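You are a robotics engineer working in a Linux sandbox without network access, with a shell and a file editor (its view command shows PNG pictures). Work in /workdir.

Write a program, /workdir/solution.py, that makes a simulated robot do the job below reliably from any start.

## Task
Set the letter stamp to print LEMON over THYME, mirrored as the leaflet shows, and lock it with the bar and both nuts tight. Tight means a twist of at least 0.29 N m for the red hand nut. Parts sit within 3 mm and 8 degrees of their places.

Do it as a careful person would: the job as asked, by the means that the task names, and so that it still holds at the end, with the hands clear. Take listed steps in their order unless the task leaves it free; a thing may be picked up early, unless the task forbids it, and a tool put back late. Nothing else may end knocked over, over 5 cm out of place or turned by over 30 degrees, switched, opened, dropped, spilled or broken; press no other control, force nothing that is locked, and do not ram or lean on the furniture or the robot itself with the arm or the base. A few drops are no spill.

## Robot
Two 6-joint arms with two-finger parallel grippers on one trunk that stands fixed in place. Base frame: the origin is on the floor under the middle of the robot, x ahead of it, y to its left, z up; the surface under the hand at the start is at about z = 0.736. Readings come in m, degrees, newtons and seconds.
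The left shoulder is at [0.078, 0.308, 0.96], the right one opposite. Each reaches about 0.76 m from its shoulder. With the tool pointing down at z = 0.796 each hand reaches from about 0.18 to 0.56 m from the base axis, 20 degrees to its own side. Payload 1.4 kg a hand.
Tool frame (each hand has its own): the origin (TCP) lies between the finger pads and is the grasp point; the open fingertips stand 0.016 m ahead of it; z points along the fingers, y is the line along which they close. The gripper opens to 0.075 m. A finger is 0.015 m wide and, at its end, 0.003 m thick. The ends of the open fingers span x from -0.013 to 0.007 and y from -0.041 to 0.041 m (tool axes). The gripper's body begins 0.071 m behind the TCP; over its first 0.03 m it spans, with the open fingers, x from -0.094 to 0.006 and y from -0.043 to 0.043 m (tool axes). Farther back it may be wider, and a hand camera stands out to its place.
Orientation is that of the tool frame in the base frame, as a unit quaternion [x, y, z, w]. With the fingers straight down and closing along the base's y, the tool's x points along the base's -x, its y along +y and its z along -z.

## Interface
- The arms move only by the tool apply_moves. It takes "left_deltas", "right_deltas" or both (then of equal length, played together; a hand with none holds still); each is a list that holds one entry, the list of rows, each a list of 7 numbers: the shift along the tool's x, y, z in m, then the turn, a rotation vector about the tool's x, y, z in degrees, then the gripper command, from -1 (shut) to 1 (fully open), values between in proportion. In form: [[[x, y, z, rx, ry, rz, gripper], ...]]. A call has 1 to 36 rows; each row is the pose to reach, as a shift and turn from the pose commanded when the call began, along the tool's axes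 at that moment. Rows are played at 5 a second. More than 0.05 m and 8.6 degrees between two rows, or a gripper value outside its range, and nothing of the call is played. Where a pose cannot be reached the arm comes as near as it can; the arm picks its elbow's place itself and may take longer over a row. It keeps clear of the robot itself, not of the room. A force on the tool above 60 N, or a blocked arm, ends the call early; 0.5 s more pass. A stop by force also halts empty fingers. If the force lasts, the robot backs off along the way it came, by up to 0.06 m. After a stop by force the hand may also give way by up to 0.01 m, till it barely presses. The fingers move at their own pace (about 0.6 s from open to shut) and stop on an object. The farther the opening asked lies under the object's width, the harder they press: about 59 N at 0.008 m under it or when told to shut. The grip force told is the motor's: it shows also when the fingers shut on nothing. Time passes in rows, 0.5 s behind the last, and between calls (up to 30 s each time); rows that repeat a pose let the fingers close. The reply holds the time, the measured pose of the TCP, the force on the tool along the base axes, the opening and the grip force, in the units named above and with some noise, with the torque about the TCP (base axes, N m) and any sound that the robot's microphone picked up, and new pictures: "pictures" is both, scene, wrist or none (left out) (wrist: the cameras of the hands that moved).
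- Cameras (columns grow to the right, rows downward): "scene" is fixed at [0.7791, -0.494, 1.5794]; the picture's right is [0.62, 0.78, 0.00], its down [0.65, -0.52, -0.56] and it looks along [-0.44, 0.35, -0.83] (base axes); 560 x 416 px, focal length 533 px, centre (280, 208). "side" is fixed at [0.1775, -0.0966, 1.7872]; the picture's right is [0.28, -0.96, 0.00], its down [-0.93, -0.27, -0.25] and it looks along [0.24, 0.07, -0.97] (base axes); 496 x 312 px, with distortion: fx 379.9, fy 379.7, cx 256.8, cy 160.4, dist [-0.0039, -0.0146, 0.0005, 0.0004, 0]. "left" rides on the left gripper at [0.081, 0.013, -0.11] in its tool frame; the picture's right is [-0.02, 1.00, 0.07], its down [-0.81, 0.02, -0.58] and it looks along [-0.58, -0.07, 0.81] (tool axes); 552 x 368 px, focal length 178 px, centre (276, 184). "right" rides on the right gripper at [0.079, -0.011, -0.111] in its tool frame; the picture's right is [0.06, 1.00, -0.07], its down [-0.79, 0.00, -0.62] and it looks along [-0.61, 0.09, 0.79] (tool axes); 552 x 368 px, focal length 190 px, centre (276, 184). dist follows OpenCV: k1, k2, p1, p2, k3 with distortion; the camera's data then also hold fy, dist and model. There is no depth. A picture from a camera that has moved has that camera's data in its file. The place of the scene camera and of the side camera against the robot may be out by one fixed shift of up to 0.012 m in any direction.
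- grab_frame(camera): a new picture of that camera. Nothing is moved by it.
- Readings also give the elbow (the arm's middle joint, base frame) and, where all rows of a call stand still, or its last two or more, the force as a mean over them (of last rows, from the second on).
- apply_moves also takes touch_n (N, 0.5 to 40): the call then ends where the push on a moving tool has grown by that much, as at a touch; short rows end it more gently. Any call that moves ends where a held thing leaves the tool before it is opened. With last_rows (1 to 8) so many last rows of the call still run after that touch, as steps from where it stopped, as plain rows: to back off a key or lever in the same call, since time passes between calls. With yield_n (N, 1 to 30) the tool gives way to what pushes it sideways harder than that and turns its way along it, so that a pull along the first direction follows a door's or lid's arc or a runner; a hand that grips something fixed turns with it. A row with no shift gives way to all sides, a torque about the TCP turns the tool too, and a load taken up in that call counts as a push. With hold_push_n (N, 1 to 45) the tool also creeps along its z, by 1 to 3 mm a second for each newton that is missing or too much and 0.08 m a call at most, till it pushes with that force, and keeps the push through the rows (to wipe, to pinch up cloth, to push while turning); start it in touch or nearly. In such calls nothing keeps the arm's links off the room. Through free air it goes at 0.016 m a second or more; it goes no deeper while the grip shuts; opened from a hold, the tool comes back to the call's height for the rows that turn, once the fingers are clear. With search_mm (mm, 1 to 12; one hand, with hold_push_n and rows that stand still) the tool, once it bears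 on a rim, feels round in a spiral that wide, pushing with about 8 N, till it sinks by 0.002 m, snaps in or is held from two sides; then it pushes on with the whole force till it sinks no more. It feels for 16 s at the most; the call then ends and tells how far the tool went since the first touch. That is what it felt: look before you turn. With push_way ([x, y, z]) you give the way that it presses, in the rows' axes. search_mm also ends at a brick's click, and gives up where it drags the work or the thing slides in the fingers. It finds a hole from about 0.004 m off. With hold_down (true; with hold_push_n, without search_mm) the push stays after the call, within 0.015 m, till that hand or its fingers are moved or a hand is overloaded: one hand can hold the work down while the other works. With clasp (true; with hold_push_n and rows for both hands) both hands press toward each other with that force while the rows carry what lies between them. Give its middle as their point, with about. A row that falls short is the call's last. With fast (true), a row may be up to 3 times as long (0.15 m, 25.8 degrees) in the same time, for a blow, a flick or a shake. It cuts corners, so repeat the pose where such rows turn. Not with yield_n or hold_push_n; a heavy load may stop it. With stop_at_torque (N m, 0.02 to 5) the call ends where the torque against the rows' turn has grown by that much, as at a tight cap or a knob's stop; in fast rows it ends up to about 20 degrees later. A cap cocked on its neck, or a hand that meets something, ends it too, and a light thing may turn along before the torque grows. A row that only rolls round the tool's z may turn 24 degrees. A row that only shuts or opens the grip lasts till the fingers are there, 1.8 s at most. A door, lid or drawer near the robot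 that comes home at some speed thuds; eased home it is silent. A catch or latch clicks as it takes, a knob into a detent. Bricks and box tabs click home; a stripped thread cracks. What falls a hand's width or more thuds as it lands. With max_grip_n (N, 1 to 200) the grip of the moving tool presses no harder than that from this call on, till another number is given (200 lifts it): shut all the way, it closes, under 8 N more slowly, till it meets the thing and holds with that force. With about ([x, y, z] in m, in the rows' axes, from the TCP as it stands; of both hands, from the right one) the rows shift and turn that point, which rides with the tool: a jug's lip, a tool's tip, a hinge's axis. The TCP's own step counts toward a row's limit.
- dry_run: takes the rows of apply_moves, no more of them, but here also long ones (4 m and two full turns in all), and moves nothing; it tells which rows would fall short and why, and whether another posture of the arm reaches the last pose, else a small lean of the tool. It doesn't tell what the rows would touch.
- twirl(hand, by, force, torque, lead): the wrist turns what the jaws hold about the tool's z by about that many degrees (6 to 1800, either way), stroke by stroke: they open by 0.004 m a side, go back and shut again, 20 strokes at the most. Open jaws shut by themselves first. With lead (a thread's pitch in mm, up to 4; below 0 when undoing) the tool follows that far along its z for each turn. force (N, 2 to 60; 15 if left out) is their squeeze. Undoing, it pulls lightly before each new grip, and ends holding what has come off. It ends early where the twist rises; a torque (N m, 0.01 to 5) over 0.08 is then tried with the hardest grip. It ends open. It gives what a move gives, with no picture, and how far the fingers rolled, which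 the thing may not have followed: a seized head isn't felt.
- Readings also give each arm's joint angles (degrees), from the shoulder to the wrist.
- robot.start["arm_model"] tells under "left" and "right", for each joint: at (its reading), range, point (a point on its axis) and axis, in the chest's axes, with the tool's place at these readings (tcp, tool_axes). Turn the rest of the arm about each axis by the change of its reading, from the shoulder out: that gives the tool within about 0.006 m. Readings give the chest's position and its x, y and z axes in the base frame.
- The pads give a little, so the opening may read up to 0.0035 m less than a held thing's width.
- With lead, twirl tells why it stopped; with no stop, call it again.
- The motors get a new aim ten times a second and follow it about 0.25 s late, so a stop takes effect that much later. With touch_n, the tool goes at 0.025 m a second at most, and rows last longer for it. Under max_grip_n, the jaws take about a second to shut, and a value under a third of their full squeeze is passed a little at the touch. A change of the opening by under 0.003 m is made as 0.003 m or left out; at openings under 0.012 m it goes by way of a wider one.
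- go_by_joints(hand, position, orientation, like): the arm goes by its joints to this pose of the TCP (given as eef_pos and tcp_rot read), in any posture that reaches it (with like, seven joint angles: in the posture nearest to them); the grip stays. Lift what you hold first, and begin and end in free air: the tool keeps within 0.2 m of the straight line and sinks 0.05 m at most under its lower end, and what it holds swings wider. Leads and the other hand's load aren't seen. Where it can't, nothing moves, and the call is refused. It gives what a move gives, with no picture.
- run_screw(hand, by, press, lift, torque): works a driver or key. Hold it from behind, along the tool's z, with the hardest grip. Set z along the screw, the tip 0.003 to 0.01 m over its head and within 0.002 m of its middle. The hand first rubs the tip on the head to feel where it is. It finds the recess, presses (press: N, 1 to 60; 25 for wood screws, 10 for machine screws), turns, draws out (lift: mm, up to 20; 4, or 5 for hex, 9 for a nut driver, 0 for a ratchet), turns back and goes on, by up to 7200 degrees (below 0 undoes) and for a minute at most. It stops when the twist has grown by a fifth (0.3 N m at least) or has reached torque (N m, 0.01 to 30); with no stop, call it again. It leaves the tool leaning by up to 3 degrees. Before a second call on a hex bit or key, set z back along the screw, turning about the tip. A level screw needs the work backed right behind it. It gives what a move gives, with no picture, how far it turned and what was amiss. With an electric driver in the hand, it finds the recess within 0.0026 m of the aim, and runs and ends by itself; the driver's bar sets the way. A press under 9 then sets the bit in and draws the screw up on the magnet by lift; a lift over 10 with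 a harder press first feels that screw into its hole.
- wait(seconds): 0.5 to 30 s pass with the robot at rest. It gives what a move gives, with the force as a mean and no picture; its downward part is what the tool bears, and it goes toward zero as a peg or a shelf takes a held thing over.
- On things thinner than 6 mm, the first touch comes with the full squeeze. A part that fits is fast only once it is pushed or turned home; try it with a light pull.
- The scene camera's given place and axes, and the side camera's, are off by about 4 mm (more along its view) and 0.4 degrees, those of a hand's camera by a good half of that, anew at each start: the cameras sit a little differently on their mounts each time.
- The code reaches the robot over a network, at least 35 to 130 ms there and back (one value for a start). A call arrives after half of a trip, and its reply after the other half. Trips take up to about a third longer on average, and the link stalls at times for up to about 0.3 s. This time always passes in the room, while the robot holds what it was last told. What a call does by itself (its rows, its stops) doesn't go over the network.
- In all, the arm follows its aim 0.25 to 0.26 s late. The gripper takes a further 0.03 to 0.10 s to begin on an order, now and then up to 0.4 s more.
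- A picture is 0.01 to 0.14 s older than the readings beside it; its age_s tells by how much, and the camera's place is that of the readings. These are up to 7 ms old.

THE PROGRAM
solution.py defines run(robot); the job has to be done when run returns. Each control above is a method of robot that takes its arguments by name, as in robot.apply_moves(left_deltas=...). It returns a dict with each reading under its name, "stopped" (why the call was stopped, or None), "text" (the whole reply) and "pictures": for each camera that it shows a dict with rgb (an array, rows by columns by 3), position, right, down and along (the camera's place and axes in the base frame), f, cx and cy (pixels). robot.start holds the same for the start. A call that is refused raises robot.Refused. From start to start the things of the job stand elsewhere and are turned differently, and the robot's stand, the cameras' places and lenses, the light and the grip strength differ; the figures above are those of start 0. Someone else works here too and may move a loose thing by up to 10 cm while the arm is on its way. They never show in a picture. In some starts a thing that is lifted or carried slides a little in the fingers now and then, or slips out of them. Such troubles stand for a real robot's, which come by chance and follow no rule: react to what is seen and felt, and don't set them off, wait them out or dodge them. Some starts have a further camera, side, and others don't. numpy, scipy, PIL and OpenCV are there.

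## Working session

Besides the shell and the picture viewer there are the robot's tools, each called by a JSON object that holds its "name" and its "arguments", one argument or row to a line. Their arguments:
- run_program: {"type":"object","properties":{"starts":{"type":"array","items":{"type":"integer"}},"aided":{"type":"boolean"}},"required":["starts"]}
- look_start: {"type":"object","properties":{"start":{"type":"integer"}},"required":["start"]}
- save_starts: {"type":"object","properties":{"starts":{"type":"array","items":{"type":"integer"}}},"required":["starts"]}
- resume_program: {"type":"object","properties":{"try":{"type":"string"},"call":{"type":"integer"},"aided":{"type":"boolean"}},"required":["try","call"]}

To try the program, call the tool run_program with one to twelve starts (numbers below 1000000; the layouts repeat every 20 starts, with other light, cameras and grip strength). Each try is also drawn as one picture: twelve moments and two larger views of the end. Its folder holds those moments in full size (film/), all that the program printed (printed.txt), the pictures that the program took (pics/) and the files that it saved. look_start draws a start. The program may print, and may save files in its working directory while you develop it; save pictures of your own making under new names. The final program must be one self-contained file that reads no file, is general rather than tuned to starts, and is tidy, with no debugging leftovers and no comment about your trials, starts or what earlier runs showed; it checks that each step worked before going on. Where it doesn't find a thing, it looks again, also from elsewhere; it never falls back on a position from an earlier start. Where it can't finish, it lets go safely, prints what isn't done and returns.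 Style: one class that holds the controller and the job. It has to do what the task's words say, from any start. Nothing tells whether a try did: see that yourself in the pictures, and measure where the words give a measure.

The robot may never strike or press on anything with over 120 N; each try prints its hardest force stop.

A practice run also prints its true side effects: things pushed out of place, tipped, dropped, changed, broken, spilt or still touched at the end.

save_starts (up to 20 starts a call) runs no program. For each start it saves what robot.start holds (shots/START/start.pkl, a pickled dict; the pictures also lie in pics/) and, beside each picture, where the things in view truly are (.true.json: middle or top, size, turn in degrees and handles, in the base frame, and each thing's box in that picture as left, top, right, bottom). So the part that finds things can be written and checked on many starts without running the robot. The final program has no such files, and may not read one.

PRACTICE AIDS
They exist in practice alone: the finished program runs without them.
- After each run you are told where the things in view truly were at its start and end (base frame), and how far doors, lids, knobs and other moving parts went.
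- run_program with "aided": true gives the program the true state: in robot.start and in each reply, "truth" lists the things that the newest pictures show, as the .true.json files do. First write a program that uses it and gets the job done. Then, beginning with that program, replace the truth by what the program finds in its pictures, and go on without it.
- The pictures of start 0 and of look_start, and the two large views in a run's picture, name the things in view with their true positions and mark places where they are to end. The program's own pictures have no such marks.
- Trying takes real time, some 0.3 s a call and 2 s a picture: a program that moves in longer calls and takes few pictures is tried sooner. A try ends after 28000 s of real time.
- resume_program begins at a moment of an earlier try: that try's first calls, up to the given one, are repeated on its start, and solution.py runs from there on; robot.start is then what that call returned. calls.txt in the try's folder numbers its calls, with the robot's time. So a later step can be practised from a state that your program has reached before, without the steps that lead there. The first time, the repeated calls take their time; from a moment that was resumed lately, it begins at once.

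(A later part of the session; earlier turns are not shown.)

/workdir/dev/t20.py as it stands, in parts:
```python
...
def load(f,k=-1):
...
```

```bash
cd /workdir; cat dev/lg.py; cat dev/rec.py; cat src/p4_plan.py
```

```text
# lg.py RUN call [call...] : prints the text of these replies (short)
import sys,pickle,re,numpy as np
L=pickle.load(open(f'/workdir/runs/{sys.argv[1]}/log.pkl','rb'))
for c in sys.argv[2:]:
    n,kw,o=L[int(c)];t=o.get('text','')
    keep=[l for l in t.split('\n') if not re.match(r'(left|right|chest|t:)',l)]
    hs=[h for h in('left','right') if h+'_deltas' in kw]
    print(c,n,{k:(len(v[0]) if 'deltas' in k else v) for k,v in kw.items()},'|',' '.join(keep)[:420],[(o[h+'_eef_pos'],o[h+'_joint angles'],o[h+'_opening'],o[h+'_ft_force']) for h in hs])


# ---- development recorder
import pickle as _pk, traceback as _tb, time as _time, zlib as _zl
_run=run;CAP=1900
class _Rec:
    def __init__(s,r): s.r=r;s.start=r.start;s.Refused=r.Refused;s.log=[];s.add('start',{},r.start)
    def add(s,n,kw,o):
        o=dict(o);o['pictures']={c:dict(p,rgb=_zl.crc32(np.ascontiguousarray(p['rgb']).tobytes())) for c,p in (o.get('pictures') or {}).items()};s.log.append((n,kw,o))
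    def __getattr__(s,n):
        def f(**kw):
            if len(s.log)>CAP: raise ValueError('CALL CAP')
            o=getattr(s.r,n)(**kw);s.add(n,kw,o);return o
        return f
_notes=[]
def note(*a):
    _notes.append(f"[{len(_R.log)-1} p{sum(bool(l[2]['pictures']) for l in _R.log)-1} {[l[2]['t'] for l in _R.log if 't' in l[2]][-1]:.0f}s] "+' '.join(_fmt(x) for x in a))
def run(robot):
    global _R
    _R=_Rec(robot);t0=_time.process_time()
    try: _run(_R)
    except Exception: _notes.append(_tb.format_exc());print(_notes[-1][-120:])
    finally:
        note('cpu',_time.process_time()-t0)
        _pk.dump(_R.log,open('log.pkl','wb'));open('notes.txt','w').write('\n'.join(_notes)+'\n')
def tname(t):
    n=t['name'];return 'stamp' if 'stamp block' in n else 'nut' if 'nut' in n else 'bar' if 'bar' in n else n[7].upper() if 'block' in n else 'mat'
def versus(J,th,back=None):
    c=J.middle_of(th);L=[l[2]['truth'] for l in _R.log if l[2].get('truth') and l[2]['pictures']];T=sum(L[-1:] if th.checked else L,[])
    T=[t for t in T if tname(t)!='mat']
    if not T: return ''
    t=min(T,key=lambda t:norm(c[:2]-t['centre'][:2]));e=(c-t['centre'])*1000
    if norm(e[:2])>25: return '(FALSE)'
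    return '('+('' if tname(t)==th.name else '!'+tname(t)+' ')+f"{e[0]:.0f},{e[1]:.0f},{e[2]:.0f};{wrap(heading(th.pose[:,0])-t['yaw'],SYMMETRY.get(th.name,360)):.0f}"+(f";T{t['tilt']}" if t['tilt'] else '')+')'
_snaps=[]
def snap(m,tag):
    if hasattr(m,'debug'):
        _snaps.append((len(_R.log)-1,f'{tag} {m.name} {m.score:.2f}',m.debug[0].astype(np.float16),m.debug[1].astype(np.float16)));_pk.dump(_snaps[-1],open('snaps.pkl','ab'))
def keep(J):
    note('keep');_pk.dump((len(_R.log)-1,{k:v for k,v in vars(J).items() if k not in('robot','reply','views')}),open('states.pkl','ab'))
    open('notes.txt','w').write('\n'.join(_notes)+'\n')
def restore(J):
    if '_STATE' not in globals(): return False
    import base64;vars(J).update(_pk.loads(_zl.decompress(base64.b64decode(_STATE))));[vars(J).setdefault(k,v) for k,v in (("relays",0),("burdens",{}))];[[vars(a).setdefault(k,v) for k,v in (("trim",np.zeros(6)),("adrift",False))] for a in J.arms.values()];return True
def seated(J,seat):
    T=[l[2]['truth'] for l in _R.log if l[2].get('truth')][-1:];T=sum(T,[]);S=[t for t in T if tname(t)=='stamp']
    if not S: return ''
    s=S[0];y=heading(J.stamp.pose[:,0]);P=shift(*s['centre'][:2],s['foot_top_z'][0])@turn(2,y+wrap(s['yaw']-y,180))@shift(*np.multiply(seat[1:],s['size'][0]/180))
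    C=[(apply(inv(P),t['centre'])*1000-[0,0,J.size_of(seat[0])[2]*500],wrap(t['yaw']-heading(P[:,0])),t['tilt']) for t in T if tname(t)==seat[0]]
    if not C: return 'unseen'
    e,y,t=min(C,key=lambda c:norm(c[0]));return f'true {e.round(1).tolist()} yaw {y:.0f} tilt {t}'
def _fmt(x,n=2):
    if isinstance(x,(float,np.floating)): return f'{round(float(x),n):g}'
    if isinstance(x,(list,tuple,np.ndarray)) and np.ndim(np.array(x,object)): return '['+' '.join(_fmt(y,1 if isinstance(y,(float,np.floating)) and abs(y)>1 else 2) for y in x)+']'
    return str(x)
SPY=True
def spy(J,hand,seat):
    if not SPY or 'truth' not in J.reply: return ''
    T=J.robot.grab_frame(camera=hand)['truth'];return seated(J,seat)+str([(t['yaw'],t['tilt']) for t in T if tname(t)=='stamp'])+str([(tname(t),t['tilt']) for t in T if t['tilt']>2 and len(tname(t))==1])
import copyreg as _cr
_cr.pickle(Seat,lambda s:(tuple,(tuple(s),)))

# ---------------------------------------------------------------- arm errors and planning

# How far the readings may be off: six joint zeros, sag of four joints (degrees), the camera's mount (mm, degrees).
# Together they turn the tool by degrees, but shift it by no more than some millimetres.
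USUAL_ERRORS = np.array([0, 0, 0, 0, 0, 0, 0.5, -1.7, -0.4, 0.3, 0, 0, 0, 0, 0, 0])
ERROR_SPREAD = np.array([1, 3, 4, 4, 3, 3, 0.5, 0.7, 0.6, 0.6, 2, 2, 2, 0.2, 0.2, 0.2])
TOOL_SHIFT = np.array([0.0025, 0.004, 0.0025])
JOINT_FRICTION = np.array([0.05, 0.3, 0.08, 0.48, 0.48, 0.55])
TRIM_GAIN = np.array([0.15, 0.3, 0.5, 0.2, 0.1, 0.1])
JOINT_DELAY = np.array([0, 0, 0, 0.45, 0.45, 0.45])
VECTOR_UNIT = np.array([MM, MM, MM, 1, 1, 1])
PAD, TIP = 0.010, 0.016
HAND_OUTLINE = np.array([(x, side * y, z) for side in (-1, 1) for x, y, z in (
    (-0.094, 0.047, -0.066), (-0.094, 0.047, -0.1), (0.015, 0.047, -0.066),
    (0.097, 0.027, -0.095), (0.097, 0.027, -0.125))])

# The robot keeps these balls round a hand (middle, radius) off its shelf (front, top) and off the arm's foot.
HAND_BALLS = np.array([(x, side * y, z, radius) for side in (-1, 1) for x, y, z, radius in (
    (10, 37, 5, 19), (-21, 20, -41, 58), (-38, 11, -82, 74), (90, 5, -127, 24))]) * MM
SHELF, ARM_FOOT = (0.15, 0.854), 0.045


def joint_error(errors, joints):
    """True less read joint angles: a fixed part, and a part that grows with the lever of the arm's weight."""
    q = np.radians(np.moveaxis(joints, -1, 0))
    tool, forearm = -np.sin(q[1] + q[2] + q[3]), np.sin(q[1] + q[2] - 0.24)
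    shoulder, elbow = np.sin(q[1]) + 0.5 * forearm + 0.2 * tool - 1.2, forearm + 0.4 * tool - 1
    levers = [0 * tool, shoulder, elbow, tool, np.cos(q[4]), 0 * tool]
    return errors[:6] + np.stack(levers, -1) * np.pad(errors[6:10], 1)


def grid(*axes):
    return [axis.ravel() for axis in np.meshgrid(*axes, indexing="ij")]


def shortfall(room, wanted, unit):
    return np.maximum(wanted - room, 0) / unit


def trunk_room(hand, joints):
    """How far the hand stays off the trunk, as the robot itself reckons it."""
    middles = carry_points(forward(hand, joints), HAND_BALLS[:, :3])
    shelf = norm(np.maximum(middles[..., ::2] - SHELF, 0), axis=-1)
    foot = norm((middles - ARM_BASE[hand])[..., :2], axis=-1) - ARM_FOOT
    return (np.minimum(shelf, foot) - HAND_BALLS[:, 3]).min(-1)


def strain(hand, joints):
    """Cost of each posture: it grows near the joints' ends, a straight elbow and the trunk, and is infinite beyond."""
    room = np.minimum(joints - JOINT_LOW, JOINT_HIGH - joints) / [10, 10, 30, 6, 20, 12]
    within = (room > 0).all(1)
    room[within, 0] = np.minimum(room[within, 0], (trunk_room(hand, joints[within]) + 0.005) / 0.04)
    return np.where((room > 0).all(1), (np.maximum(1 - room, 0)**2 + 4 * np.exp(-12 * abs(room))).sum(1), np.inf)


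def nearest_reachable(hand, joints):
    """The tool's poses for these postures, with the elbow kept bent, the joints in range and the hand off the trunk."""
    low, high = JOINT_LOW - 4, JOINT_HIGH + 4
    joints = np.clip(joints + np.outer(np.maximum(low - joints, 0)[:, 2], [0, -0.5, 1, -0.5, 0, 0]), low, high)
    return shift(np.maximum(-trunk_room(hand, joints), 0)) @ forward(hand, joints)


def box_points(low, high, step):
    """Points on the faces of a box."""
    points = np.stack(grid(*(np.linspace(a, b, int((b - a) / step) + 2) for a, b in zip(low, high))), 1)
    return points[((points == low) | (points == high)).any(1)]


def gripper_points(opening):
    """Points on the fingers, the body and the camera of a hand, in its tool frame."""
    parts = [box_points((-0.094, -0.047, -0.1), (0.012, 0.047, -0.066), 0.02),
             box_points((0.067, -0.027, -0.125), (0.097, 0.027, -0.095), 0.02)]
    for side in (-1, 1):
        tip, pad, root = finger_corners(side, opening).reshape(3, 4, 3)
        rings = np.concatenate([np.linspace(tip, pad, 3, endpoint=False), np.linspace(pad, root, 8)])
        parts += [rings.reshape(-1, 3), (rings[:, :2] + rings[:, 2:]).reshape(-1, 3) / 2]
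    return np.concatenate(parts)


def lowest(poses, points):
    """Height of the lowest of the points that ride with each pose."""
    return (poses[..., 2, :3] @ points.T).min(-1) + poses[..., 2, 3]


def ease(count):
    """Shares of a way from 0 to 1, in steps that begin and end gently."""
    return (1 - np.cos(np.linspace(0, np.pi, count + 1))) / 2


def between(begin, end, shares):
    step = to_vector(inv(begin) @ end)
    return np.array([begin @ from_vector(share * step) for share in shares])


def carry_points(poses, points):
    """The points that ride with each of the poses."""
    return points @ np.swapaxes(poses[..., :3, :3], -1, -2) + poses[..., None, :3, 3]


def gap(points, pose, size):
    """Distance from points to a box that stands on the origin of `pose`; below zero inside it."""
    beyond = abs(apply(inv(pose), points) - [0, 0, size[2] / 2]) - size / 2
    return norm(np.maximum(beyond, 0), axis=-1) + np.minimum(beyond.max(-1), 0)


def same_turns(name):
    return turn(2, np.arange(0, 360, SYMMETRY.get(name, 360)))


def nearest_turn(name, pose, like):
    """Of the poses in which a part looks the same, the one that is turned most like another."""
    poses = pose @ same_turns(name)
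    return poses[(poses[:, :3, :3] * like[:3, :3]).sum((1, 2)).argmax()]


def along_ray(pose, eye, rise):
    """A pose that is slid along its line of sight until it has risen by that much."""
    ray = (pose - eye)[:3, 3]
    return shift(*ray * rise / min(ray[2], -0.5 * norm(ray))) @ pose


def alike(thing, other, tolerance):
    """Whether two readings show the same part in about the same pose."""
    change = to_vector(inv(other.pose) @ nearest_turn(thing.name, thing.pose, other.pose))
    return thing.name == other.name and norm(change[:3]) < tolerance and norm(change[3:]) < 15


def dipped(scale, side, across, along, height, share=1.0, yaw=0.0):
    """Pose against its seat of a block that is tilted to dip one corner of its foot.

    The corner's place is given in mm from the pocket's corner under it: inward, and up from the rim.
    """
    corner = np.multiply([-SIZE["block"][0] / 2, side * SIZE["block"][1] / 2, 0], scale * MM)
    place = corner + np.multiply([across, -side * along, POCKET_DEPTH * scale + height], MM)
    return turn(2, yaw) @ shift(*place) @ turn(1, -15 * share) @ turn(0, -9.5 * side * share) @ shift(*-corner)


def hooked(place, hole, along, aside, height, pitch=0.0, yaw=0.0):
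    """Pose of a part that is tilted about its hole, which lies at `hole` on its x; offsets from `place` in mm."""
    return place @ shift(along * MM, aside * MM, height * MM) @ turn(2, yaw) @ turn(1, pitch) @ shift(-hole)


def tween(*steps):
    """Values for each row, from steps that give the row at which they are reached and then the values."""
    rows, *columns = np.transpose(steps)
    return np.transpose([np.interp(np.arange(rows[-1] + 1), rows, column) for column in columns])


def spiral(spacing, count):
    """Evenly spread points round the origin, from the inside out."""
    steps = np.arange(count)
    return spacing * steps[:, None]**0.5 * np.stack([np.cos(2.4 * steps), np.sin(2.4 * steps)], 1)


def wobble(steps, amplitudes, period):
    """Adds a swing that dies away at both ends."""
    rows = np.arange(len(steps))
    return steps + np.outer(np.sin(2 * np.pi * rows / period) * np.minimum(rows, rows[::-1]).clip(0, 5) / 5, amplitudes)


def insertion(press):
    """The way of a block into its pocket, as arguments of dipped; the aim lies deeper by `press` mm."""
    return tween((0, 4, 4.5, 3, 1, 0), (4, 4, 4.5, -4.5, 1, 0), (12, 1, -8, -4.5 - press, 1, 0),
                 (20, -7, -6, -5.5 - press, 1, 0), (36, -5, -6, -8 - press / 2, 0, 0),
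                 (40, -3, -3, -10, 0, 2), (44, 3, 2, -10, 0, -2), (48, 0, 0, -13, 0, 0))


# The way of the bar down its stud, as arguments of hooked.
BAR_PITCH = 14
SINKING = wobble(tween((0, 0, 0, -5, BAR_PITCH, 0), (8, -1, 0, -7, 12, 0), (28, 0, 0, -12, 9, 0)), [0, 4, 0, 0, 0], 10)
LOWERING = wobble(tween((0, 0, 0, -12, 9, 0), (25, -1, 0, -10, 1, 0), (60, -1, 0, -21, -3, 0), (66, 0, 0, -21, 0, 0)),
                  [0, 0, 0, 0, 2.5], 9)


def upright(hand, poses, roll=0.0):
    """Level poses in the same places, turned so that the wrist of a hand on a nut there is rolled that far."""
    level = turn(2, heading((poses[..., :3, 3] - ARM_BASE[hand]).T) - 90 - roll)
    level[..., :3, 3] = poses[..., :3, 3]
    return level


@lru_cache(maxsize=None)
def grips_of(kind, scale):
    """Ways to hold a part: the tool's poses in its frame, the widths held, and the costs of carrying and fitting.

    A lean above zero tips the hand toward its camera. A block is held off-centre, so that the fingers miss its
    neighbour. The stamp is held by a stud, or across its "type".
    """
    leans, back = [-50, -40, -30, -20, -10, 0, 7, 14, 21, 30, 38, 44, 49], 0
    if kind == "block":
        x, yaw, lean = grid([0], range(0, 360, 90), range(-130, 131, 10))
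        z, width = STEM - 6 + 0.15 * np.maximum(lean - 110, 0), np.where(yaw % 180, *STEM_SIZE)
        cost = np.where((yaw % 180 == 0) & (lean < -80), np.inf, 0)
        usable = [(yaw == 0) & (abs(lean - 20) <= 10), (yaw == 180) & (abs(lean) <= 20)]
        fitting = np.select(usable, [((lean - 15) / 15)**2, (lean / 20)**2], np.inf)
        back = np.select(usable, [10 - 0.18 * lean, -3.5 - 0.1 * lean]) * MM
    elif kind == "nut":
        x, yaw, lean, back = grid([0], [90], leans, [0, 0.004, 0.008])
        z, width, cost = 9.5, SIZE["nut"][0] + 0 * x, (back / 0.003)**2
        fitting = np.where((lean == 0) & (back == 0), 0, np.inf)
    elif kind == "bar":
        x, yaw, lean = grid([-62, -30, 0, 30, 62], [0], leans)
        z, width, cost = 7.5, SIZE["bar"][1] + 0 * x, abs(x) / 50
        fitting = np.where((x == 62) & (abs(lean - BAR_PITCH) < 8), ((lean - BAR_PITCH) / 5)**2, np.inf)
    elif kind == "stamp":
        x, yaw, lean = grid([-STUD_X, STUD_X], [yaw for yaw in range(0, 360, 15) if abs(yaw % 180 - 90) <= 45], leans)
        z, width = PLATE + 9, 5 + 0 * x
        fitting = cost = ((yaw % 180 - 90) / 25)**2
    else:
        x, yaw, lean = grid([0], [0, 180], leans)
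        z, width = PLATE + 7, SIZE["bar"][1] + 2 * STEM_SIZE[1] + 0 * x
        fitting = cost = (lean / 40)**2
    pads = shift(x * scale * MM, 0, z * scale * MM) @ turn(2, yaw) @ shift(-back)
    poses = pads @ turn(1, -lean) @ DOWN @ shift(z=-PAD)
    return SimpleNamespace(poses=poses, widths=width * scale * MM, carrying=cost, fitting=fitting)


@lru_cache(maxsize=None)
def braces(scale):
    """The tool's poses beside the stamp in which shut fingers keep it from turning with the nut on its +x stud."""
    yaw, outward, aside = grid(range(0, 360, 45), (15, 30, 45), (-20, 0, 20))
    stud = STUD_X * scale * MM
    poses = shift(-stud, 0, 0.012) @ turn(1, -outward) @ turn(0, aside) @ turn(2, yaw) @ DOWN @ shift(z=-TIP)
    points = carry_points(poses, gripper_points(0.0))
    bulge = -np.where(points[..., 2] < PLATE * MM, points[..., 1], 1).min(1)
    poses = (shift(y=SIZE["stamp"][1] / 2 * scale * MM + bulge) @ poses)[bulge < 0.025]
    return poses[norm(carry_points(poses, gripper_points(0.0))[..., :2] - [stud, 0], axis=2).min(1) > 0.13]
```

```bash
cd /workdir; sed -n 505,515p runs/054_start445/calls.txt | cut -c1-400; ls runs/054_start445; grep -n "SETBACK" runs/054_start445/notes.txt
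```

```text
505 825.1 s grab_frame
506 828.1 s apply_moves
507 828.1 s grab_frame
508 830.0 s apply_moves
509 830.1 s grab_frame
510 832.4 s apply_moves
511 834.4 s apply_moves
512 835.2 s go_by_joints
513 836.4 s apply_moves
514 837.2 s go_by_joints
515 840.2 s apply_moves
calls.txt
film
film.png
log.pkl
notes.txt
pics
printed.txt
snaps.pkl
solution.py
states.pkl
312:[510 p140 832s] SETBACK the hand met something
319:[519 p142 846s] SETBACK the hand met something
326:[528 p144 859s] SETBACK the hand met something
333:[537 p146 873s] SETBACK the hand met something
411:[639 p173 1036s] SETBACK the hand was hindered
419:[650 p176 1053s] SETBACK stopped in row 5 (right hand): the force on the tool passed its limit at 64 N (the readings are from after the stop); the commanded pose is now the measured one
435:[670 p180 1081s] SETBACK the hand was hindered
446:[684 p184 1104s] SETBACK the hand was hindered
```

```bash
cd /workdir; python - <<'E'
import pickle
L=pickle.load(open('runs/054_start445/log.pkl','rb'))
for c in (510,519):
    print(L[c][2]['text'][:1500]); print(L[c][2]['stopped']); print(L[c][1])
E
sed -n 300,345p runs/054_start445/notes.txt | cut -c1-220; sed -n 398,470p runs/054_start445/notes.txt | cut -c1-200
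```

```text
t: 832.4
left_eef_pos: [0.2825, 0.3454, 0.9459]
left_tcp_rot: [0.009, 1.0, 0.0, 0.009]
left_ft_force: [2.8, 0.0, -0.4]
left_torque: [0.03, -0.03, 0.01]
left_opening: 0.075
left_grasp_force: 0.0
left_joint angles: [-9.6, -0.7, 0.0, 112.9, 66.9, 89.8, -10.7]
left_elbow: [0.077, 0.303, 1.2241]
right_eef_pos: [0.2038, -0.3678, 0.7991]
right_tcp_rot: [-0.337, 0.939, -0.042, -0.06]
right_ft_force: [0.6, 0.6, 2.3]
right_torque: [0.08, 0.04, -0.06]
right_opening: 0.0322
right_grasp_force: 0.0
right_joint angles: [-6.1, 3.1, 0.0, 150.4, 30.5, 97.4, -45.3]
right_elbow: [0.094, -0.3041, 1.2242]
right hand out of reach, approached as far as the arm can: row 8 (row 8: the arm would meet the robot's body; short by 0.004 m and 0.0 degrees)
right joints allow a turn about the tool's z of: [130.0, -50.0]
chest position: [0.0001, 0.0002, 0.96]
chest axes: [[1.0, 0.0, 0.0], [0.0, 1.0, 0.0], [0.0, 0.0, 1.0]]
None
{'right_deltas': [[[-0.0018809172536473628, -0.0010055973801925133, 0.0020607772507548194, 0.4889397597089589, -0.4322401323140985, -0.14683886117620507, np.float64(-0.1479585071854922)], [-0.0014853800742125611, -0.0009981128317328447, 0.004677484699546985, 0.6492552791482753, -0.5132612066611683, -0.16946349126254232, np.float64(-0.1479585071854922)], [-0.0004335893787459355, -0.0005086741114306847, 0.008608363955774023, 0.7795681271906993, -0.5334897037578037, -0.1969486004592807, np.float64(-0.1479585071854922)], [0.0011502200192239909, 0.0004069146299170989, 0.013374291638784674, 0.8628366429662071, -0.4893415065406017, -0.2258804512135607, np.float64(-0.1479585071854922)], [0.003083463698593608, 0.0016511834509455592, 0.018395483934363743, 0.8854520522484253, -0.38377487718134434, -0.2527239591905488, np.float64(-0.1479585071854922)], [0.0051435318885905135, 0.003091400812270384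, 0.023063601408740864, 0.8403934704056096, -0.22699585962151184, -0.2742795714943506, np.float64(-0.1479585071854922)], [0.0070894373980108505, 0.00456719596551125, 0.02681630411246516, 0.7302012958736775, -0.03650804886120062, -0.28804477096994746, np.float64(-0.1479585071854922)], [0.008686927837480096, 0.005902674687676468, 0.029204800911892814, 0.5682976911238339, 0.16421145554014893, -0.29245641792471283, np.float64(-0.1479585071854922)], [0.009039919921303097, 0.006237648128055273, 0.029973279347441983, 0.47675965759560374, 0.26386361546350096, -0.2921958150826018, np.float64(-0.1479585071854922)]]], 'fast': False, 'touch_n': 30}
t: 846.1
left_eef_pos: [0.2826, 0.3453, 0.9463]
left_tcp_rot: [0.009, 1.0, 0.0, 0.01]
left_ft_force: [3.9, 0.5, 0.9]
left_torque: [0.03, -0.02, 0.01]
left_opening: 0.075
left_grasp_force: 0.1
left_joint angles: [-9.6, -0.8, 0.0, 112.9, 66.9, 89.8, -10.6]
left_elbow: [0.076, 0.3031, 1.2238]
right_eef_pos: [0.2042, -0.3689, 0.798]
right_tcp_rot: [-0.339, 0.938, -0.045, -0.059]
right_ft_force: [-1.3, -1.5, 2.4]
right_torque: [0.1, 0.06, -0.01]
right_opening: 0.0323
right_grasp_force: 0.0
right_joint angles: [-6.1, 3.4, 0.0, 150.6, 29.8, 97.6, -45.6]
right_elbow: [0.096, -0.304, 1.2241]
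right hand out of reach, approached as far as the arm can: row 9 (row 9: the arm would meet the robot's body; short by 0.004 m and 0.0 degrees)
right joints allow a turn about the tool's z of: [130.0, -50.0]
chest position: [0.0001, 0.0002, 0.96]
chest axes: [[1.0, 0.0, 0.0], [0.0, 1.0, 0.0], [0.0, 0.0, 1.0]]
None
{'right_deltas': [[[0.0012930610879156035, 0.0005476545229152752, 0.00226364849071381, 0.005130760818757483, 0.16649421858004998, -0.013985608526740637, np.float64(-0.1479585071854922)], [0.0012910650851863381, 0.000730205035151088, 0.004866186320693688, 0.2218197598981802, 0.01725391570745611, -0.06665617799124271, np.float64(-0.1479585071854922)], [0.0017374328834491026, 0.00152301622304718, 0.008755569657996065, 0.4322885982085374, -0.10084634563233884, -0.16099284404568087, np.float64(-0.1479585071854922)], [0.002595483783257274, 0.002825500080882226, 0.013461220554945252, 0.6091918822870676, -0.17231181164113746, -0.28049467022912045, np.float64(-0.1479585071854922)], [0.003772485272058035, 0.004490966317445444, 0.018412759122290345, 0.7280414472895045, -0.18581767114184064, -0.41136563183341046, np.float64(-0.1479585071854922)], [0.005140752233809387, 0.006333018962704828, 0.023012418625474318, 0.7706778769457646, -0.13648334218863678, -0.5385803612000271, np.float64(-0.1479585071854922)], [0.0065460629978163765, 0.008140944596992217, 0.026707328114382922, 0.7293715121958922, -0.028095331551968982, -0.6473172329324488, np.float64(-0.1479585071854922)], [0.007820217478169411, 0.009698736869578839, 0.02905532287970225, 0.609257878525661, 0.12608470318580625, -0.7244439393707802, np.float64(-0.1479585071854922)], [0.008403082674651258, 0.010388331061087941, 0.0298455106751242, 0.5309796596172269, 0.21237533269660286, -0.7536177880863374, np.float64(-0.1479585071854922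)]]], 'fast': False, 'touch_n': 30}
[494 p136 804s]   touch -0.97 pressed 4.03 [0.6 1.7 10.6]
[496 p137 806s]   stamp [0.59 0.59] 0.77 [-2.2 -2.6 -0.42 -1.6 0.18 0.25]
[497 p137 808s]   settle [1.3 0.08 0.48] dq [0.17 0.21 0.29 -0.5 0.72 -0.33] res [0.08 0.15 -0.23 0.03 0.46 -0.01] trim [-0.05 -0.18 0.51 -0.13 0.13 -0.03]
[499 p137 819s]   insert -1 -0.05 [3 -2.6 -1 -0.25 -0.68 -0.41] [2.8 3.2 14.2] attempt 0
[502 p137 823s]   lifted 1.78 1.06 [-0.48 0.01]
[505 p138 825s]   stamp [0.71 0.72] 0.97 [2.3 -2.5 0.18 -1.2 0.43 -0.24]
[505 p138 825s] FITTED [M -16.5 -17 24] 
[505 p138 825s] keep
[507 p139 828s]   near E 0.02 [[E 0.8]]
[507 p139 828s]   at 
[507 p139 828s] plan E right cost 6.11 take 5.63 grip 66 slack 0 tilt 10.02 direct
[509 p140 830s]   confirm E [0.67 0.68] 0.78 0.87 1 [1.4 -0.3 -0 -0 -0 -0.18]
[510 p140 832s] SETBACK the hand met something
[511 p140 834s] keep
[512 p140 835s]   restated None [-0.2 0 0.2 0 -0 0]
[514 p140 837s]   restated None [-0.41 -1.8 0.19 0.63 0 -0.46]
[516 p141 840s]   stamp [0.78 0.78] 1 [0.22 -5.2 0.42 -1.2 0.86 0.21]
[516 p141 840s] plan E right cost 8.37 take 7.9 grip 66 slack 0 tilt 10.02 direct
[518 p142 844s]   confirm E [0.66 0.66] 0.76 0.88 1 [-0.52 0.63 -0 -0 -0 0.29]
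[519 p142 846s] SETBACK the hand met something
[520 p142 848s] keep
[521 p142 849s]   restated None [-0.2 0 0.1 -0 -0 -0]
[523 p142 851s]   restated None [-0.16 -1.2 0.35 0.48 0.07 -0.32]
[525 p143 854s]   stamp [0.79 0.79] 1 [-0.4 -0.04 0.42 -1.2 0.87 0.09]
[525 p143 854s] plan E right cost 10.22 take 9.75 grip 66 slack 0 tilt 10.02 direct
[527 p144 857s]   confirm E [0.75 0.75] 0.81 0.93 1 [0.06 0.09 -0 -0 -0 -0.15]
[528 p144 859s] SETBACK the hand met something
[529 p144 861s] keep
[530 p144 862s]   restated None [-0.1 0 0.1 0 -0 0]
[532 p144 864s]   restated None [0.51 -2.2 0.44 0.62 -0 -0.31]
[534 p145 867s]   stamp [0.75 0.75] 1 [0.06 0.08 0.62 -1.3 0.7 -0.11]
[534 p145 867s] plan E right cost 12.2 take 11.72 grip 66 slack 0 tilt 10.03 direct
[536 p146 870s]   confirm E [0.79 0.79] 0.82 0.96 1 [0.22 -0.25 -0 -0 -0 -0.38]
[537 p146 873s] SETBACK the hand met something
[538 p146 875s] keep
[539 p146 876s]   restated None [-0.1 0.1 0.1 -0 0 -0.11]
[541 p146 878s]   restated None [-0.03 -1.7 0.25 0.45 0.18 -0.47]
[543 p147 880s]   stamp [0.76 0.76] 1 [0.45 -0.04 0.67 -1.3 0.73 0.08]
[543 p147 880s] plan E right cost 14.21 take 12.73 grip 65 slack 0 tilt 20.03 direct
[545 p148 884s]   confirm E [0.78 0.78] 0.84 0.92 1 [-0.26 -0.45 -0 -0 -0 0.42]
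[546 p148 886s]   settle [2 0.13 0.83] dq [-0.32 3.4 5 -9.3 0.71 -1.2] res [-0.04 -0.08 -0.38 0.26 -0.12 -0.06] trim [-0.04 -0.14 0.39 -0.13 0.18 -0.03]
[547 p149 886s]   confirm E [0.59 0.59] 0.67 0.88 0.98 [-0.15 0.08 -0 0 -0 -0.54]
[548 p149 888s]   settle [1.8 0.18 0.15] dq [-0.23 5.9 0.38 -6.5 -0.22 0.28] res [0.07 0.04 -0.28 0.1 -0.06 -0.13] trim [-0.05 -0.16 0.2 -0.08 0.17 -0.03]
[549 p149 889s]   settle [1.2 0.39 0.24] dq [0.07 0.04 -0.28 0.1 -0.06 -0.13] res [0.11 -0.27 0.04 -0.15 -0.06 0.03] trim [-0.04 -0.15 0.06 -0.06 0.16 -0.05]
[550 p149 890s]   grip 15.2 15.95 55.9 [-1.3 0 -0.7]
[552 p150 893s]   load 0.52 [0.26 0.2 -0.02 0 0 0] 0.9 0.11
[625 p169 1015s]   at 
[627 p170 1018s]   near bar 0.02 [[bar 0.8]]
[627 p170 1018s]   at 
[627 p170 1018s] plan bar right cost 9.83 take 3.99 grip 34 slack 0 tilt 21.01 [0.45 -0.14]
[629 p171 1023s]   confirm bar [0.78 0.79] 0.88 0 1 [4.5 1.5 0.01 0.01 -0.01 0.45]
[630 p171 1026s]   settle [1.2 0.82 0.51] dq [1.4 10.5 6 -17.3 -0.59 0.21] res [0.17 -0.37 0.2 -0.36 -0.05 -0.41] trim [-0 0.01 -0.04 0 0.07 0.02]
[631 p172 1026s]   confirm bar [0.77 0.77] 0.86 0 0.98 [-0.93 -0.54 -0.08 0 0 0.08]
[632 p172 1028s]   settle [1.4 0.56 1.1] dq [-0.15 5.1 1.5 -7 -0.08 -0.85] res [0.18 -0.01 -0.46 0.5 0.09 0.22] trim [0.02 -0.1 0.06 -0.07 0.06 -0.02]
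[634 p172 1031s]   touch -1.42 pressed 3.58 [-3.5 -2.4 41.1]
[636 p173 1032s]   confirm bar [0.8 0.8] 0.89 0 0.98 [-1.7 0.53 -0.39 0.02 -0.02 -0.15]
[637 p173 1034s]   settle [-2.6 -0.16 -2.4] dq [-0.55 1.1 0.31 -0.75 -0.45 -0.51] res [-0.05 0.66 0.29 -0.45 -0.15 -0.34] trim [0.05 -0.1 -0.17 0.03 0.07 0]
[638 p173 1035s]   settle [-1.2 -0.27 -1.6] dq [-0.05 0.66 0.29 -0.45 -0.15 -0.34] res [-0.06 0.58 0.02 -0.16 -0.06 -0.34] trim [0.04 0.09 -0.03 -0.06 0.06 -0.03]
[639 p173 1036s]   settle [-1.4 -0.57 -1.2] dq [-0.06 0.58 0.02 -0.16 -0.06 -0.34] res [0.02 -0 0.56 -0.72 0.14 -0.17] trim [0.03 0.27 -0.02 -0.09 0.05 -0.07]
[639 p173 1036s] SETBACK the hand was hindered
[640 p173 1038s] keep
[643 p174 1041s]   stamp [0.75 0.75] 1 [2.1 -3.5 2 -1.1 0.2 0.18]
[643 p174 1041s] plan bar right cost 10.08 take 9.76 grip 59 slack 0 tilt 13.97 direct
[645 p175 1044s]   confirm bar [0.81 0.8] 0.9 0 1 [9.4 1.6 -0.01 0.02 0.02 0.2]
[646 p175 1048s]   settle [0.04 -0.21 1.4] dq [-4.1 7.8 7.9 -17.7 0.6 -3.7] res [-0.12 -1 0.54 -0.18 -0.05 0.26] trim [0.03 0.27 0.26 -0.23 0.07 -0.08]
[647 p176 1048s]   confirm bar [0.8 0.79] 0.89 0 1 [-0.99 -0.73 -0.02 0.01 0.03 -0.2]
[648 p176 1050s]   settle [-1.3 -0.58 1.6] dq [0.14 4.2 2.1 -7 -0.08 0.75] res [-0.08 -1 0.54 0.12 0.17 0.06] trim [0.02 0.06 0.53 -0.27 0.06 -0.06]
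[650 p176 1053s] SETBACK stopped in row 5 (right hand): the force on the tool passed its limit at 64 N (the readings are from after the stop); the commanded pose is now the measured one
[651 p176 1055s] keep
[652 p176 1056s]   restated None [0 0.1 -0 -0 -0 -0]
[655 p176 1060s]   restated None [-0.17 -0.75 0.98 0.32 -0.26 -0.37]
[657 p177 1062s]   stamp [0.76 0.76] 1 [-0.88 -0.16 2 -1.4 0.4 0.13]
[657 p177 1062s] plan bar right cost 11.44 take 5.22 grip 19 slack 0 tilt 7.09 [0.45 -0.14]
[659 p178 1067s]   confirm bar [0.84 0.83] 0.93 0 1 [11.9 0.36 0 0 -0.01 0]
[660 p178 1071s]   settle [4.4 1.5 2.1] dq [3.1 9.2 6.1 -16.9 -0.58 2.5] res [-0.18 -0.16 -0.7 0.36 -0.36 -0.37] trim [0 -0.15 0.8 -0.25 0.08 -0.05]
[661 p179 1071s]   confirm bar [0.77 0.77] 0.86 0 0.89 [-0.31 0.32 0.02 -0 -0 -0.4]
[662 p179 1072s]   settle [3.1 0.97 0.56] dq [-0.24 5.3 0.77 -6.6 -0.35 -0.02] res [0.03 0.34 -0.67 0.2 -0.03 0.29] trim [-0.02 -0.2 0.45 -0.17 0.04 -0.09]
[663 p179 1073s]   settle [2.2 -0 0.96] dq [0.03 0.34 -0.67 0.2 -0.03 0.29] res [-0.09 -0.13 -0.26 0.06 0.1 0.18] trim [-0.02 -0.1 0.12 -0.13 0.04 -0.06]
[665 p179 1076s]   touch 0.87 pressed 5.87 [-3.3 6.1 49.6]
[667 p180 1077s]   confirm bar [0.78 0.78] 0.87 0 0.94 [-2 0.1 -0.08 -0.01 -0.02 0.38]
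[668 p180 1079s]   settle [0.04 -1.3 -1.6] dq [-0.8 0.74 0.32 -0.91 -0.15 -1.3] res [-0.38 0.24 0.42 -0.87 -0.02 -0.74] trim [-0.03 -0.14 -0.01 -0.12 0.05 -0.04]
[669 p180 1080s]   settle [2.6 -0.54 -0.79] dq [-0.38 0.24 0.42 -0.87 -0.02 -0.74] res [-0.18 0.29 -0 -0.72 0.14 -0.62] trim [-0.09 -0.07 0.2 -0.26 0.05 -0.11]
[670 p180 1081s]   settle [0.37 -0.51 -1.2] dq [-0.18 0.29 -0 -0.72 0.14 -0.62] res [-0.14 0.19 0.3 -0.72 0 -0.59] trim [-0.12 0.02 0.2 -0.4 0.06 -0.17]
[670 p180 1081s] SETBACK the hand was hindered
[671 p180 1084s] keep
[674 p181 1087s]   stamp [0.75 0.74] 1 [0.84 0.26 1.7 -1.2 0.12 -0.16]
[674 p181 1087s] plan bar right cost 12.76 take 12.43 grip 59 slack 0 tilt 13.89 direct
[676 p182 1093s]   confirm bar [0.82 0.82] 0.91 0 1 [9.2 1.4 0 0 0.01 -0.03]
[677 p182 1096s]   settle [-1.6 0.17 2.3] dq [-3.8 7 8.2 -16.8 0.48 -2.8] res [-0.15 -0.84 -0.01 1.1 -0.14 0.19] trim [-0.14 0.08 0.35 -0.54 0.06 -0.23]
[678 p183 1096s]   confirm bar [0.8 0.8] 0.89 0 0.99 [-0.68 -1.2 -0.04 0.01 0.05 0.23]
[679 p183 1098s]   settle [-2 -0.02 1] dq [-0 4.4 1.7 -5.9 -0.19 0.12] res [-0.16 -0.89 0.59 0 -0.08 -0.35] trim [-0.16 -0.13 0.34 -0.4 0.05 -0.21]
[681 p183 1101s]   touch -0.02 pressed 4.98 [-4.7 -0.8 58.8]
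[683 p184 1102s]   confirm bar [0.8 0.8] 0.89 0 0.99 [-2.5 -0.46 -0.01 0.02 0.06 0.17]
[684 p184 1104s]   settle [-0.78 1.2 -0.7] dq [0.64 0.22 0.84 -1.1 -0.19 0.82] res [0.24 -0.74 1.2 -1.4 -0.13 0.79] trim [-0.18 -0.34 0.64 -0.4 0.04 -0.25]
[684 p184 1104s] SETBACK the hand was hindered
[685 p184 1106s] keep
[688 p185 1110s]   stamp [0.74 0.74] 1 [-1.2 -0.49 1.7 -1.4 0.36 0.11]
[688 p185 1110s] plan bar right cost 13.27 take 7.63 grip 32 slack 0 tilt 6.76 [0.45 -0.14]
[690 p186 1116s]   confirm bar [0.78 0.78] 0.86 0 1 [-0.74 2 -0 0 0.01 -0.18]
[691 p186 1119s]   settle [2.5 1.1 2.3] dq [1.1 9.3 5.9 -15.3 0.52 2] res [0.4 -0.16 -0.68 0.83 0.12 0.57] trim [-0.15 -0.55 0.99 -0.54 0.03 -0.18]
[692 p187 1119s]   confirm bar [0.78 0.78] 0.87 0 0.99 [-0.92 -0.41 0 0.01 0.02 -0.13]
[693 p187 1121s]   settle [1.8 0.89 0.41] dq [0.7 5.4 0.77 -6.2 0.09 1] res [0.16 0.31 -0.55 0.34 -0.05 -0.01] trim [-0.09 -0.6 0.65 -0.4 0.04 -0.12]
[695 p187 1123s]   touch 0.47 pressed 5.47 [-3.3 -9.4 47.1]
[697 p188 1125s]   confirm bar [0.78 0.78] 0.86 0 0.96 [-2 -0.76 0.03 0.01 -0 0.06]
[698 p188 1126s]   settle [0.98 1 -1.1] dq [0.63 0.82 0.03 -0.74 0.18 0.89] res [0.18 0.72 -0.39 -0.09 -0.12 0.29] trim [-0.06 -0.51 0.38 -0.33 0.03 -0.12]
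[699 p188 1127s]   settle [0.74 0.61 -1.5] dq [0.18 0.72 -0.39 -0.09 -0.12 0.29] res [0.24 0.65 -0.18 -0.35 0.07 0.34] trim [-0.04 -0.3 0.18 -0.35 0.02 -0.09]
[700 p188 1128s]   settle [0.84 1.3 -1.2] dq [0.24 0.65 -0.18 -0.35 0.07 0.34] res [0.26 0.44 0.01 -0.62 -0.14 0.17] trim [-0 -0.1 0.09 -0.42 0.03 -0.06]
[701 p188 1130s]   grip 15.8 16.36 55.9 [1.6 0 1]
[703 p189 1132s]   load 0.87 [-0.62 0.53 0.03 -0 0.11 0.38] 0 0.9
[705 p190 1134s]   load 0.85 [0.21 -0.09 -0.04 0.01 0.06 0.21] 0 0.96
[706 p190 1139s]   settle [-1.3 -0.08 1.7] dq [-0.08 6.7 4.3 -10.4 0.22 -1.1] res [-0 0.12 -0.64 1.2 -0.13 -0.03] trim [0.04 0.03 0.1 -0.54 0.02 -0.04]
[707 p190 1140s]   touch -2.02 pressed 2.98 [-1.5 0 6.6]
[708 p190 1142s]   touch -2.62 pressed 6.38 [3.4 1.3 13.8]
[712 p190 1147s]   lifted -1.29 -0.77 [-0.78 0.04]
[716 p191 1150s]   confirm bar [0.85 0.85] 0.95 0 1 [-2.1 0.83 -0.03 0.01 0.02 0.28]
[716 p191 1150s] keep
[716 p191 1150s] plan bar right cost 1.62 take 1.3 grip 59 slack 0 tilt 14.36 direct
[718 p192 1152s]   confirm bar [0.87 0.87] 0.97 0 1 [1.9 -2.8 0.02 -0.01 0.01 -0.4]
[719 p192 1156s]   settle [-2.5 -1.5 -0.13] dq [-0.62 4.1 4.5 -8.2 0.48 -0.43] res [-0.07 0.05 -0.08 0.82 0.15 0.3] trim [0.04 0.07 -0.22 -0.4 0 -0.05]
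```

```bash
cd /workdir; cat src/p1_geom.py | sed -n 1,108p
```

```text
"""Sets the letter stamp: two rows of type, the lock bar and both hand nuts.

Lengths are in metres and angles in degrees; the parts' shapes are in millimetres at nominal size.
"""
from collections import Counter, namedtuple
from contextlib import suppress
from functools import lru_cache
from itertools import product
from types import SimpleNamespace

import cv2
import numpy as np
from scipy import ndimage
from scipy.optimize import least_squares
from scipy.spatial.transform import Rotation

# ---------------------------------------------------------------- poses


def turn(axis, angle):
    """Turn about axis 0, 1 or 2 as a 4x4 pose; an array of angles gives an array of poses."""
    angle = np.radians(angle)
    i, j = (axis + 1) % 3, (axis + 2) % 3
    pose = np.tile(np.eye(4), np.shape(angle) + (1, 1))
    pose[..., i, i] = pose[..., j, j] = np.cos(angle)
    pose[..., j, i] = np.sin(angle)
    pose[..., i, j] = -np.sin(angle)
    return pose


def shift(x=0.0, y=0.0, z=0.0):
    """Shift as a 4x4 pose; arrays give an array of poses."""
    offset = np.stack(np.broadcast_arrays(x, y, z), -1)
    pose = np.tile(np.eye(4), offset.shape[:-1] + (1, 1))
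    pose[..., :3, 3] = offset
    return pose


def from_vector(vector):
    """Pose from a shift and a rotation vector."""
    pose = np.eye(4)
    pose[:3, 3] = vector[:3]
    pose[:3, :3] = cv2.Rodrigues(np.radians(np.asarray(vector[3:6], float)))[0]
    return pose


def to_vector(pose):
    """Shift and rotation vector of a pose."""
    spin = Rotation.from_matrix(pose[..., :3, :3]).as_rotvec(degrees=True)
    return np.concatenate([pose[..., :3, 3], spin], -1)


def apply(pose, points):
    return np.asarray(points) @ pose[:3, :3].T + pose[:3, 3]


def heading(vector):
    return np.degrees(np.arctan2(vector[1], vector[0]))


def wrap(angle, period=360.0):
    return (angle + period / 2) % period - period / 2


inv = np.linalg.inv
norm = np.linalg.norm
DOWN = turn(1, 180)

# ---------------------------------------------------------------- the arms

HANDS = ("left", "right")
ARM_BASE = {"left": np.array([0.06, 0.3, 0.96]), "right": np.array([0.06, -0.3, 0.96])}
SHOULDER, UPPER_ARM, FOREARM, WRIST, TOOL = 0.02, 0.264, (0.245, 0.06), 0.074, (0.044, 0.1663)
JOINT_LOW = np.array([-100, -60, 24, -84, 20, -114])
JOINT_HIGH = np.array([100, 112, 168, 85, 160, 114])


def forward(hand, joints):
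    """Tool poses for joint angles, both arms counted with the signs of the right one."""
    q = np.moveaxis(np.asarray(joints, float), -1, 0)
    return (shift(*ARM_BASE[hand]) @ turn(2, q[0]) @ shift(SHOULDER) @ turn(1, q[1])
            @ shift(z=UPPER_ARM) @ turn(1, q[2] - 90) @ shift(FOREARM[0], 0, FOREARM[1])
            @ turn(1, q[3] - 90) @ shift(z=-WRIST) @ turn(0, 90 - q[4]) @ turn(2, -q[5])
            @ shift(-TOOL[0], 0, -TOOL[1]) @ DOWN)


def inverse(hand, poses):
    """Joint angles for tool poses; out of reach, the elbow comes out straight."""
    x, y, z, tcp = (np.moveaxis(poses[..., :3, k], -1, 0) for k in range(4))
    wrist = [tcp[k] - TOOL[1] * z[k] - TOOL[0] * x[k] - ARM_BASE[hand][k] for k in range(3)]
    swing = np.arctan2(wrist[1], wrist[0])
    c, s = np.cos(swing), np.sin(swing)
    pitch = np.arctan2(-z[0] * c - z[1] * s, -z[2])
    lean = np.arcsin(np.clip(z[0] * s - z[1] * c, -1, 1))
    ahead = np.array([c * np.cos(pitch), s * np.cos(pitch), -np.sin(pitch)])
    roll = np.arctan2((y * ahead).sum(0), -(x * ahead).sum(0))
    out = np.hypot(wrist[0], wrist[1]) + WRIST * np.sin(pitch) - SHOULDER
    up = wrist[2] + WRIST * np.cos(pitch)
    lower = np.hypot(*FOREARM)
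    bend = np.arccos(np.clip((out**2 + up**2 - UPPER_ARM**2 - lower**2) / (2 * UPPER_ARM * lower), -1, 1))
    shoulder = np.arctan2(out, up) - np.arctan2(lower * np.sin(bend), UPPER_ARM + lower * np.cos(bend))
    elbow = bend + np.arctan2(FOREARM[1], FOREARM[0])
    return np.degrees(np.stack([swing, shoulder, elbow, pitch - shoulder - elbow + np.pi, lean + np.pi / 2, roll], -1))


def other_than(hand):
    return HANDS[hand == "left"]
```

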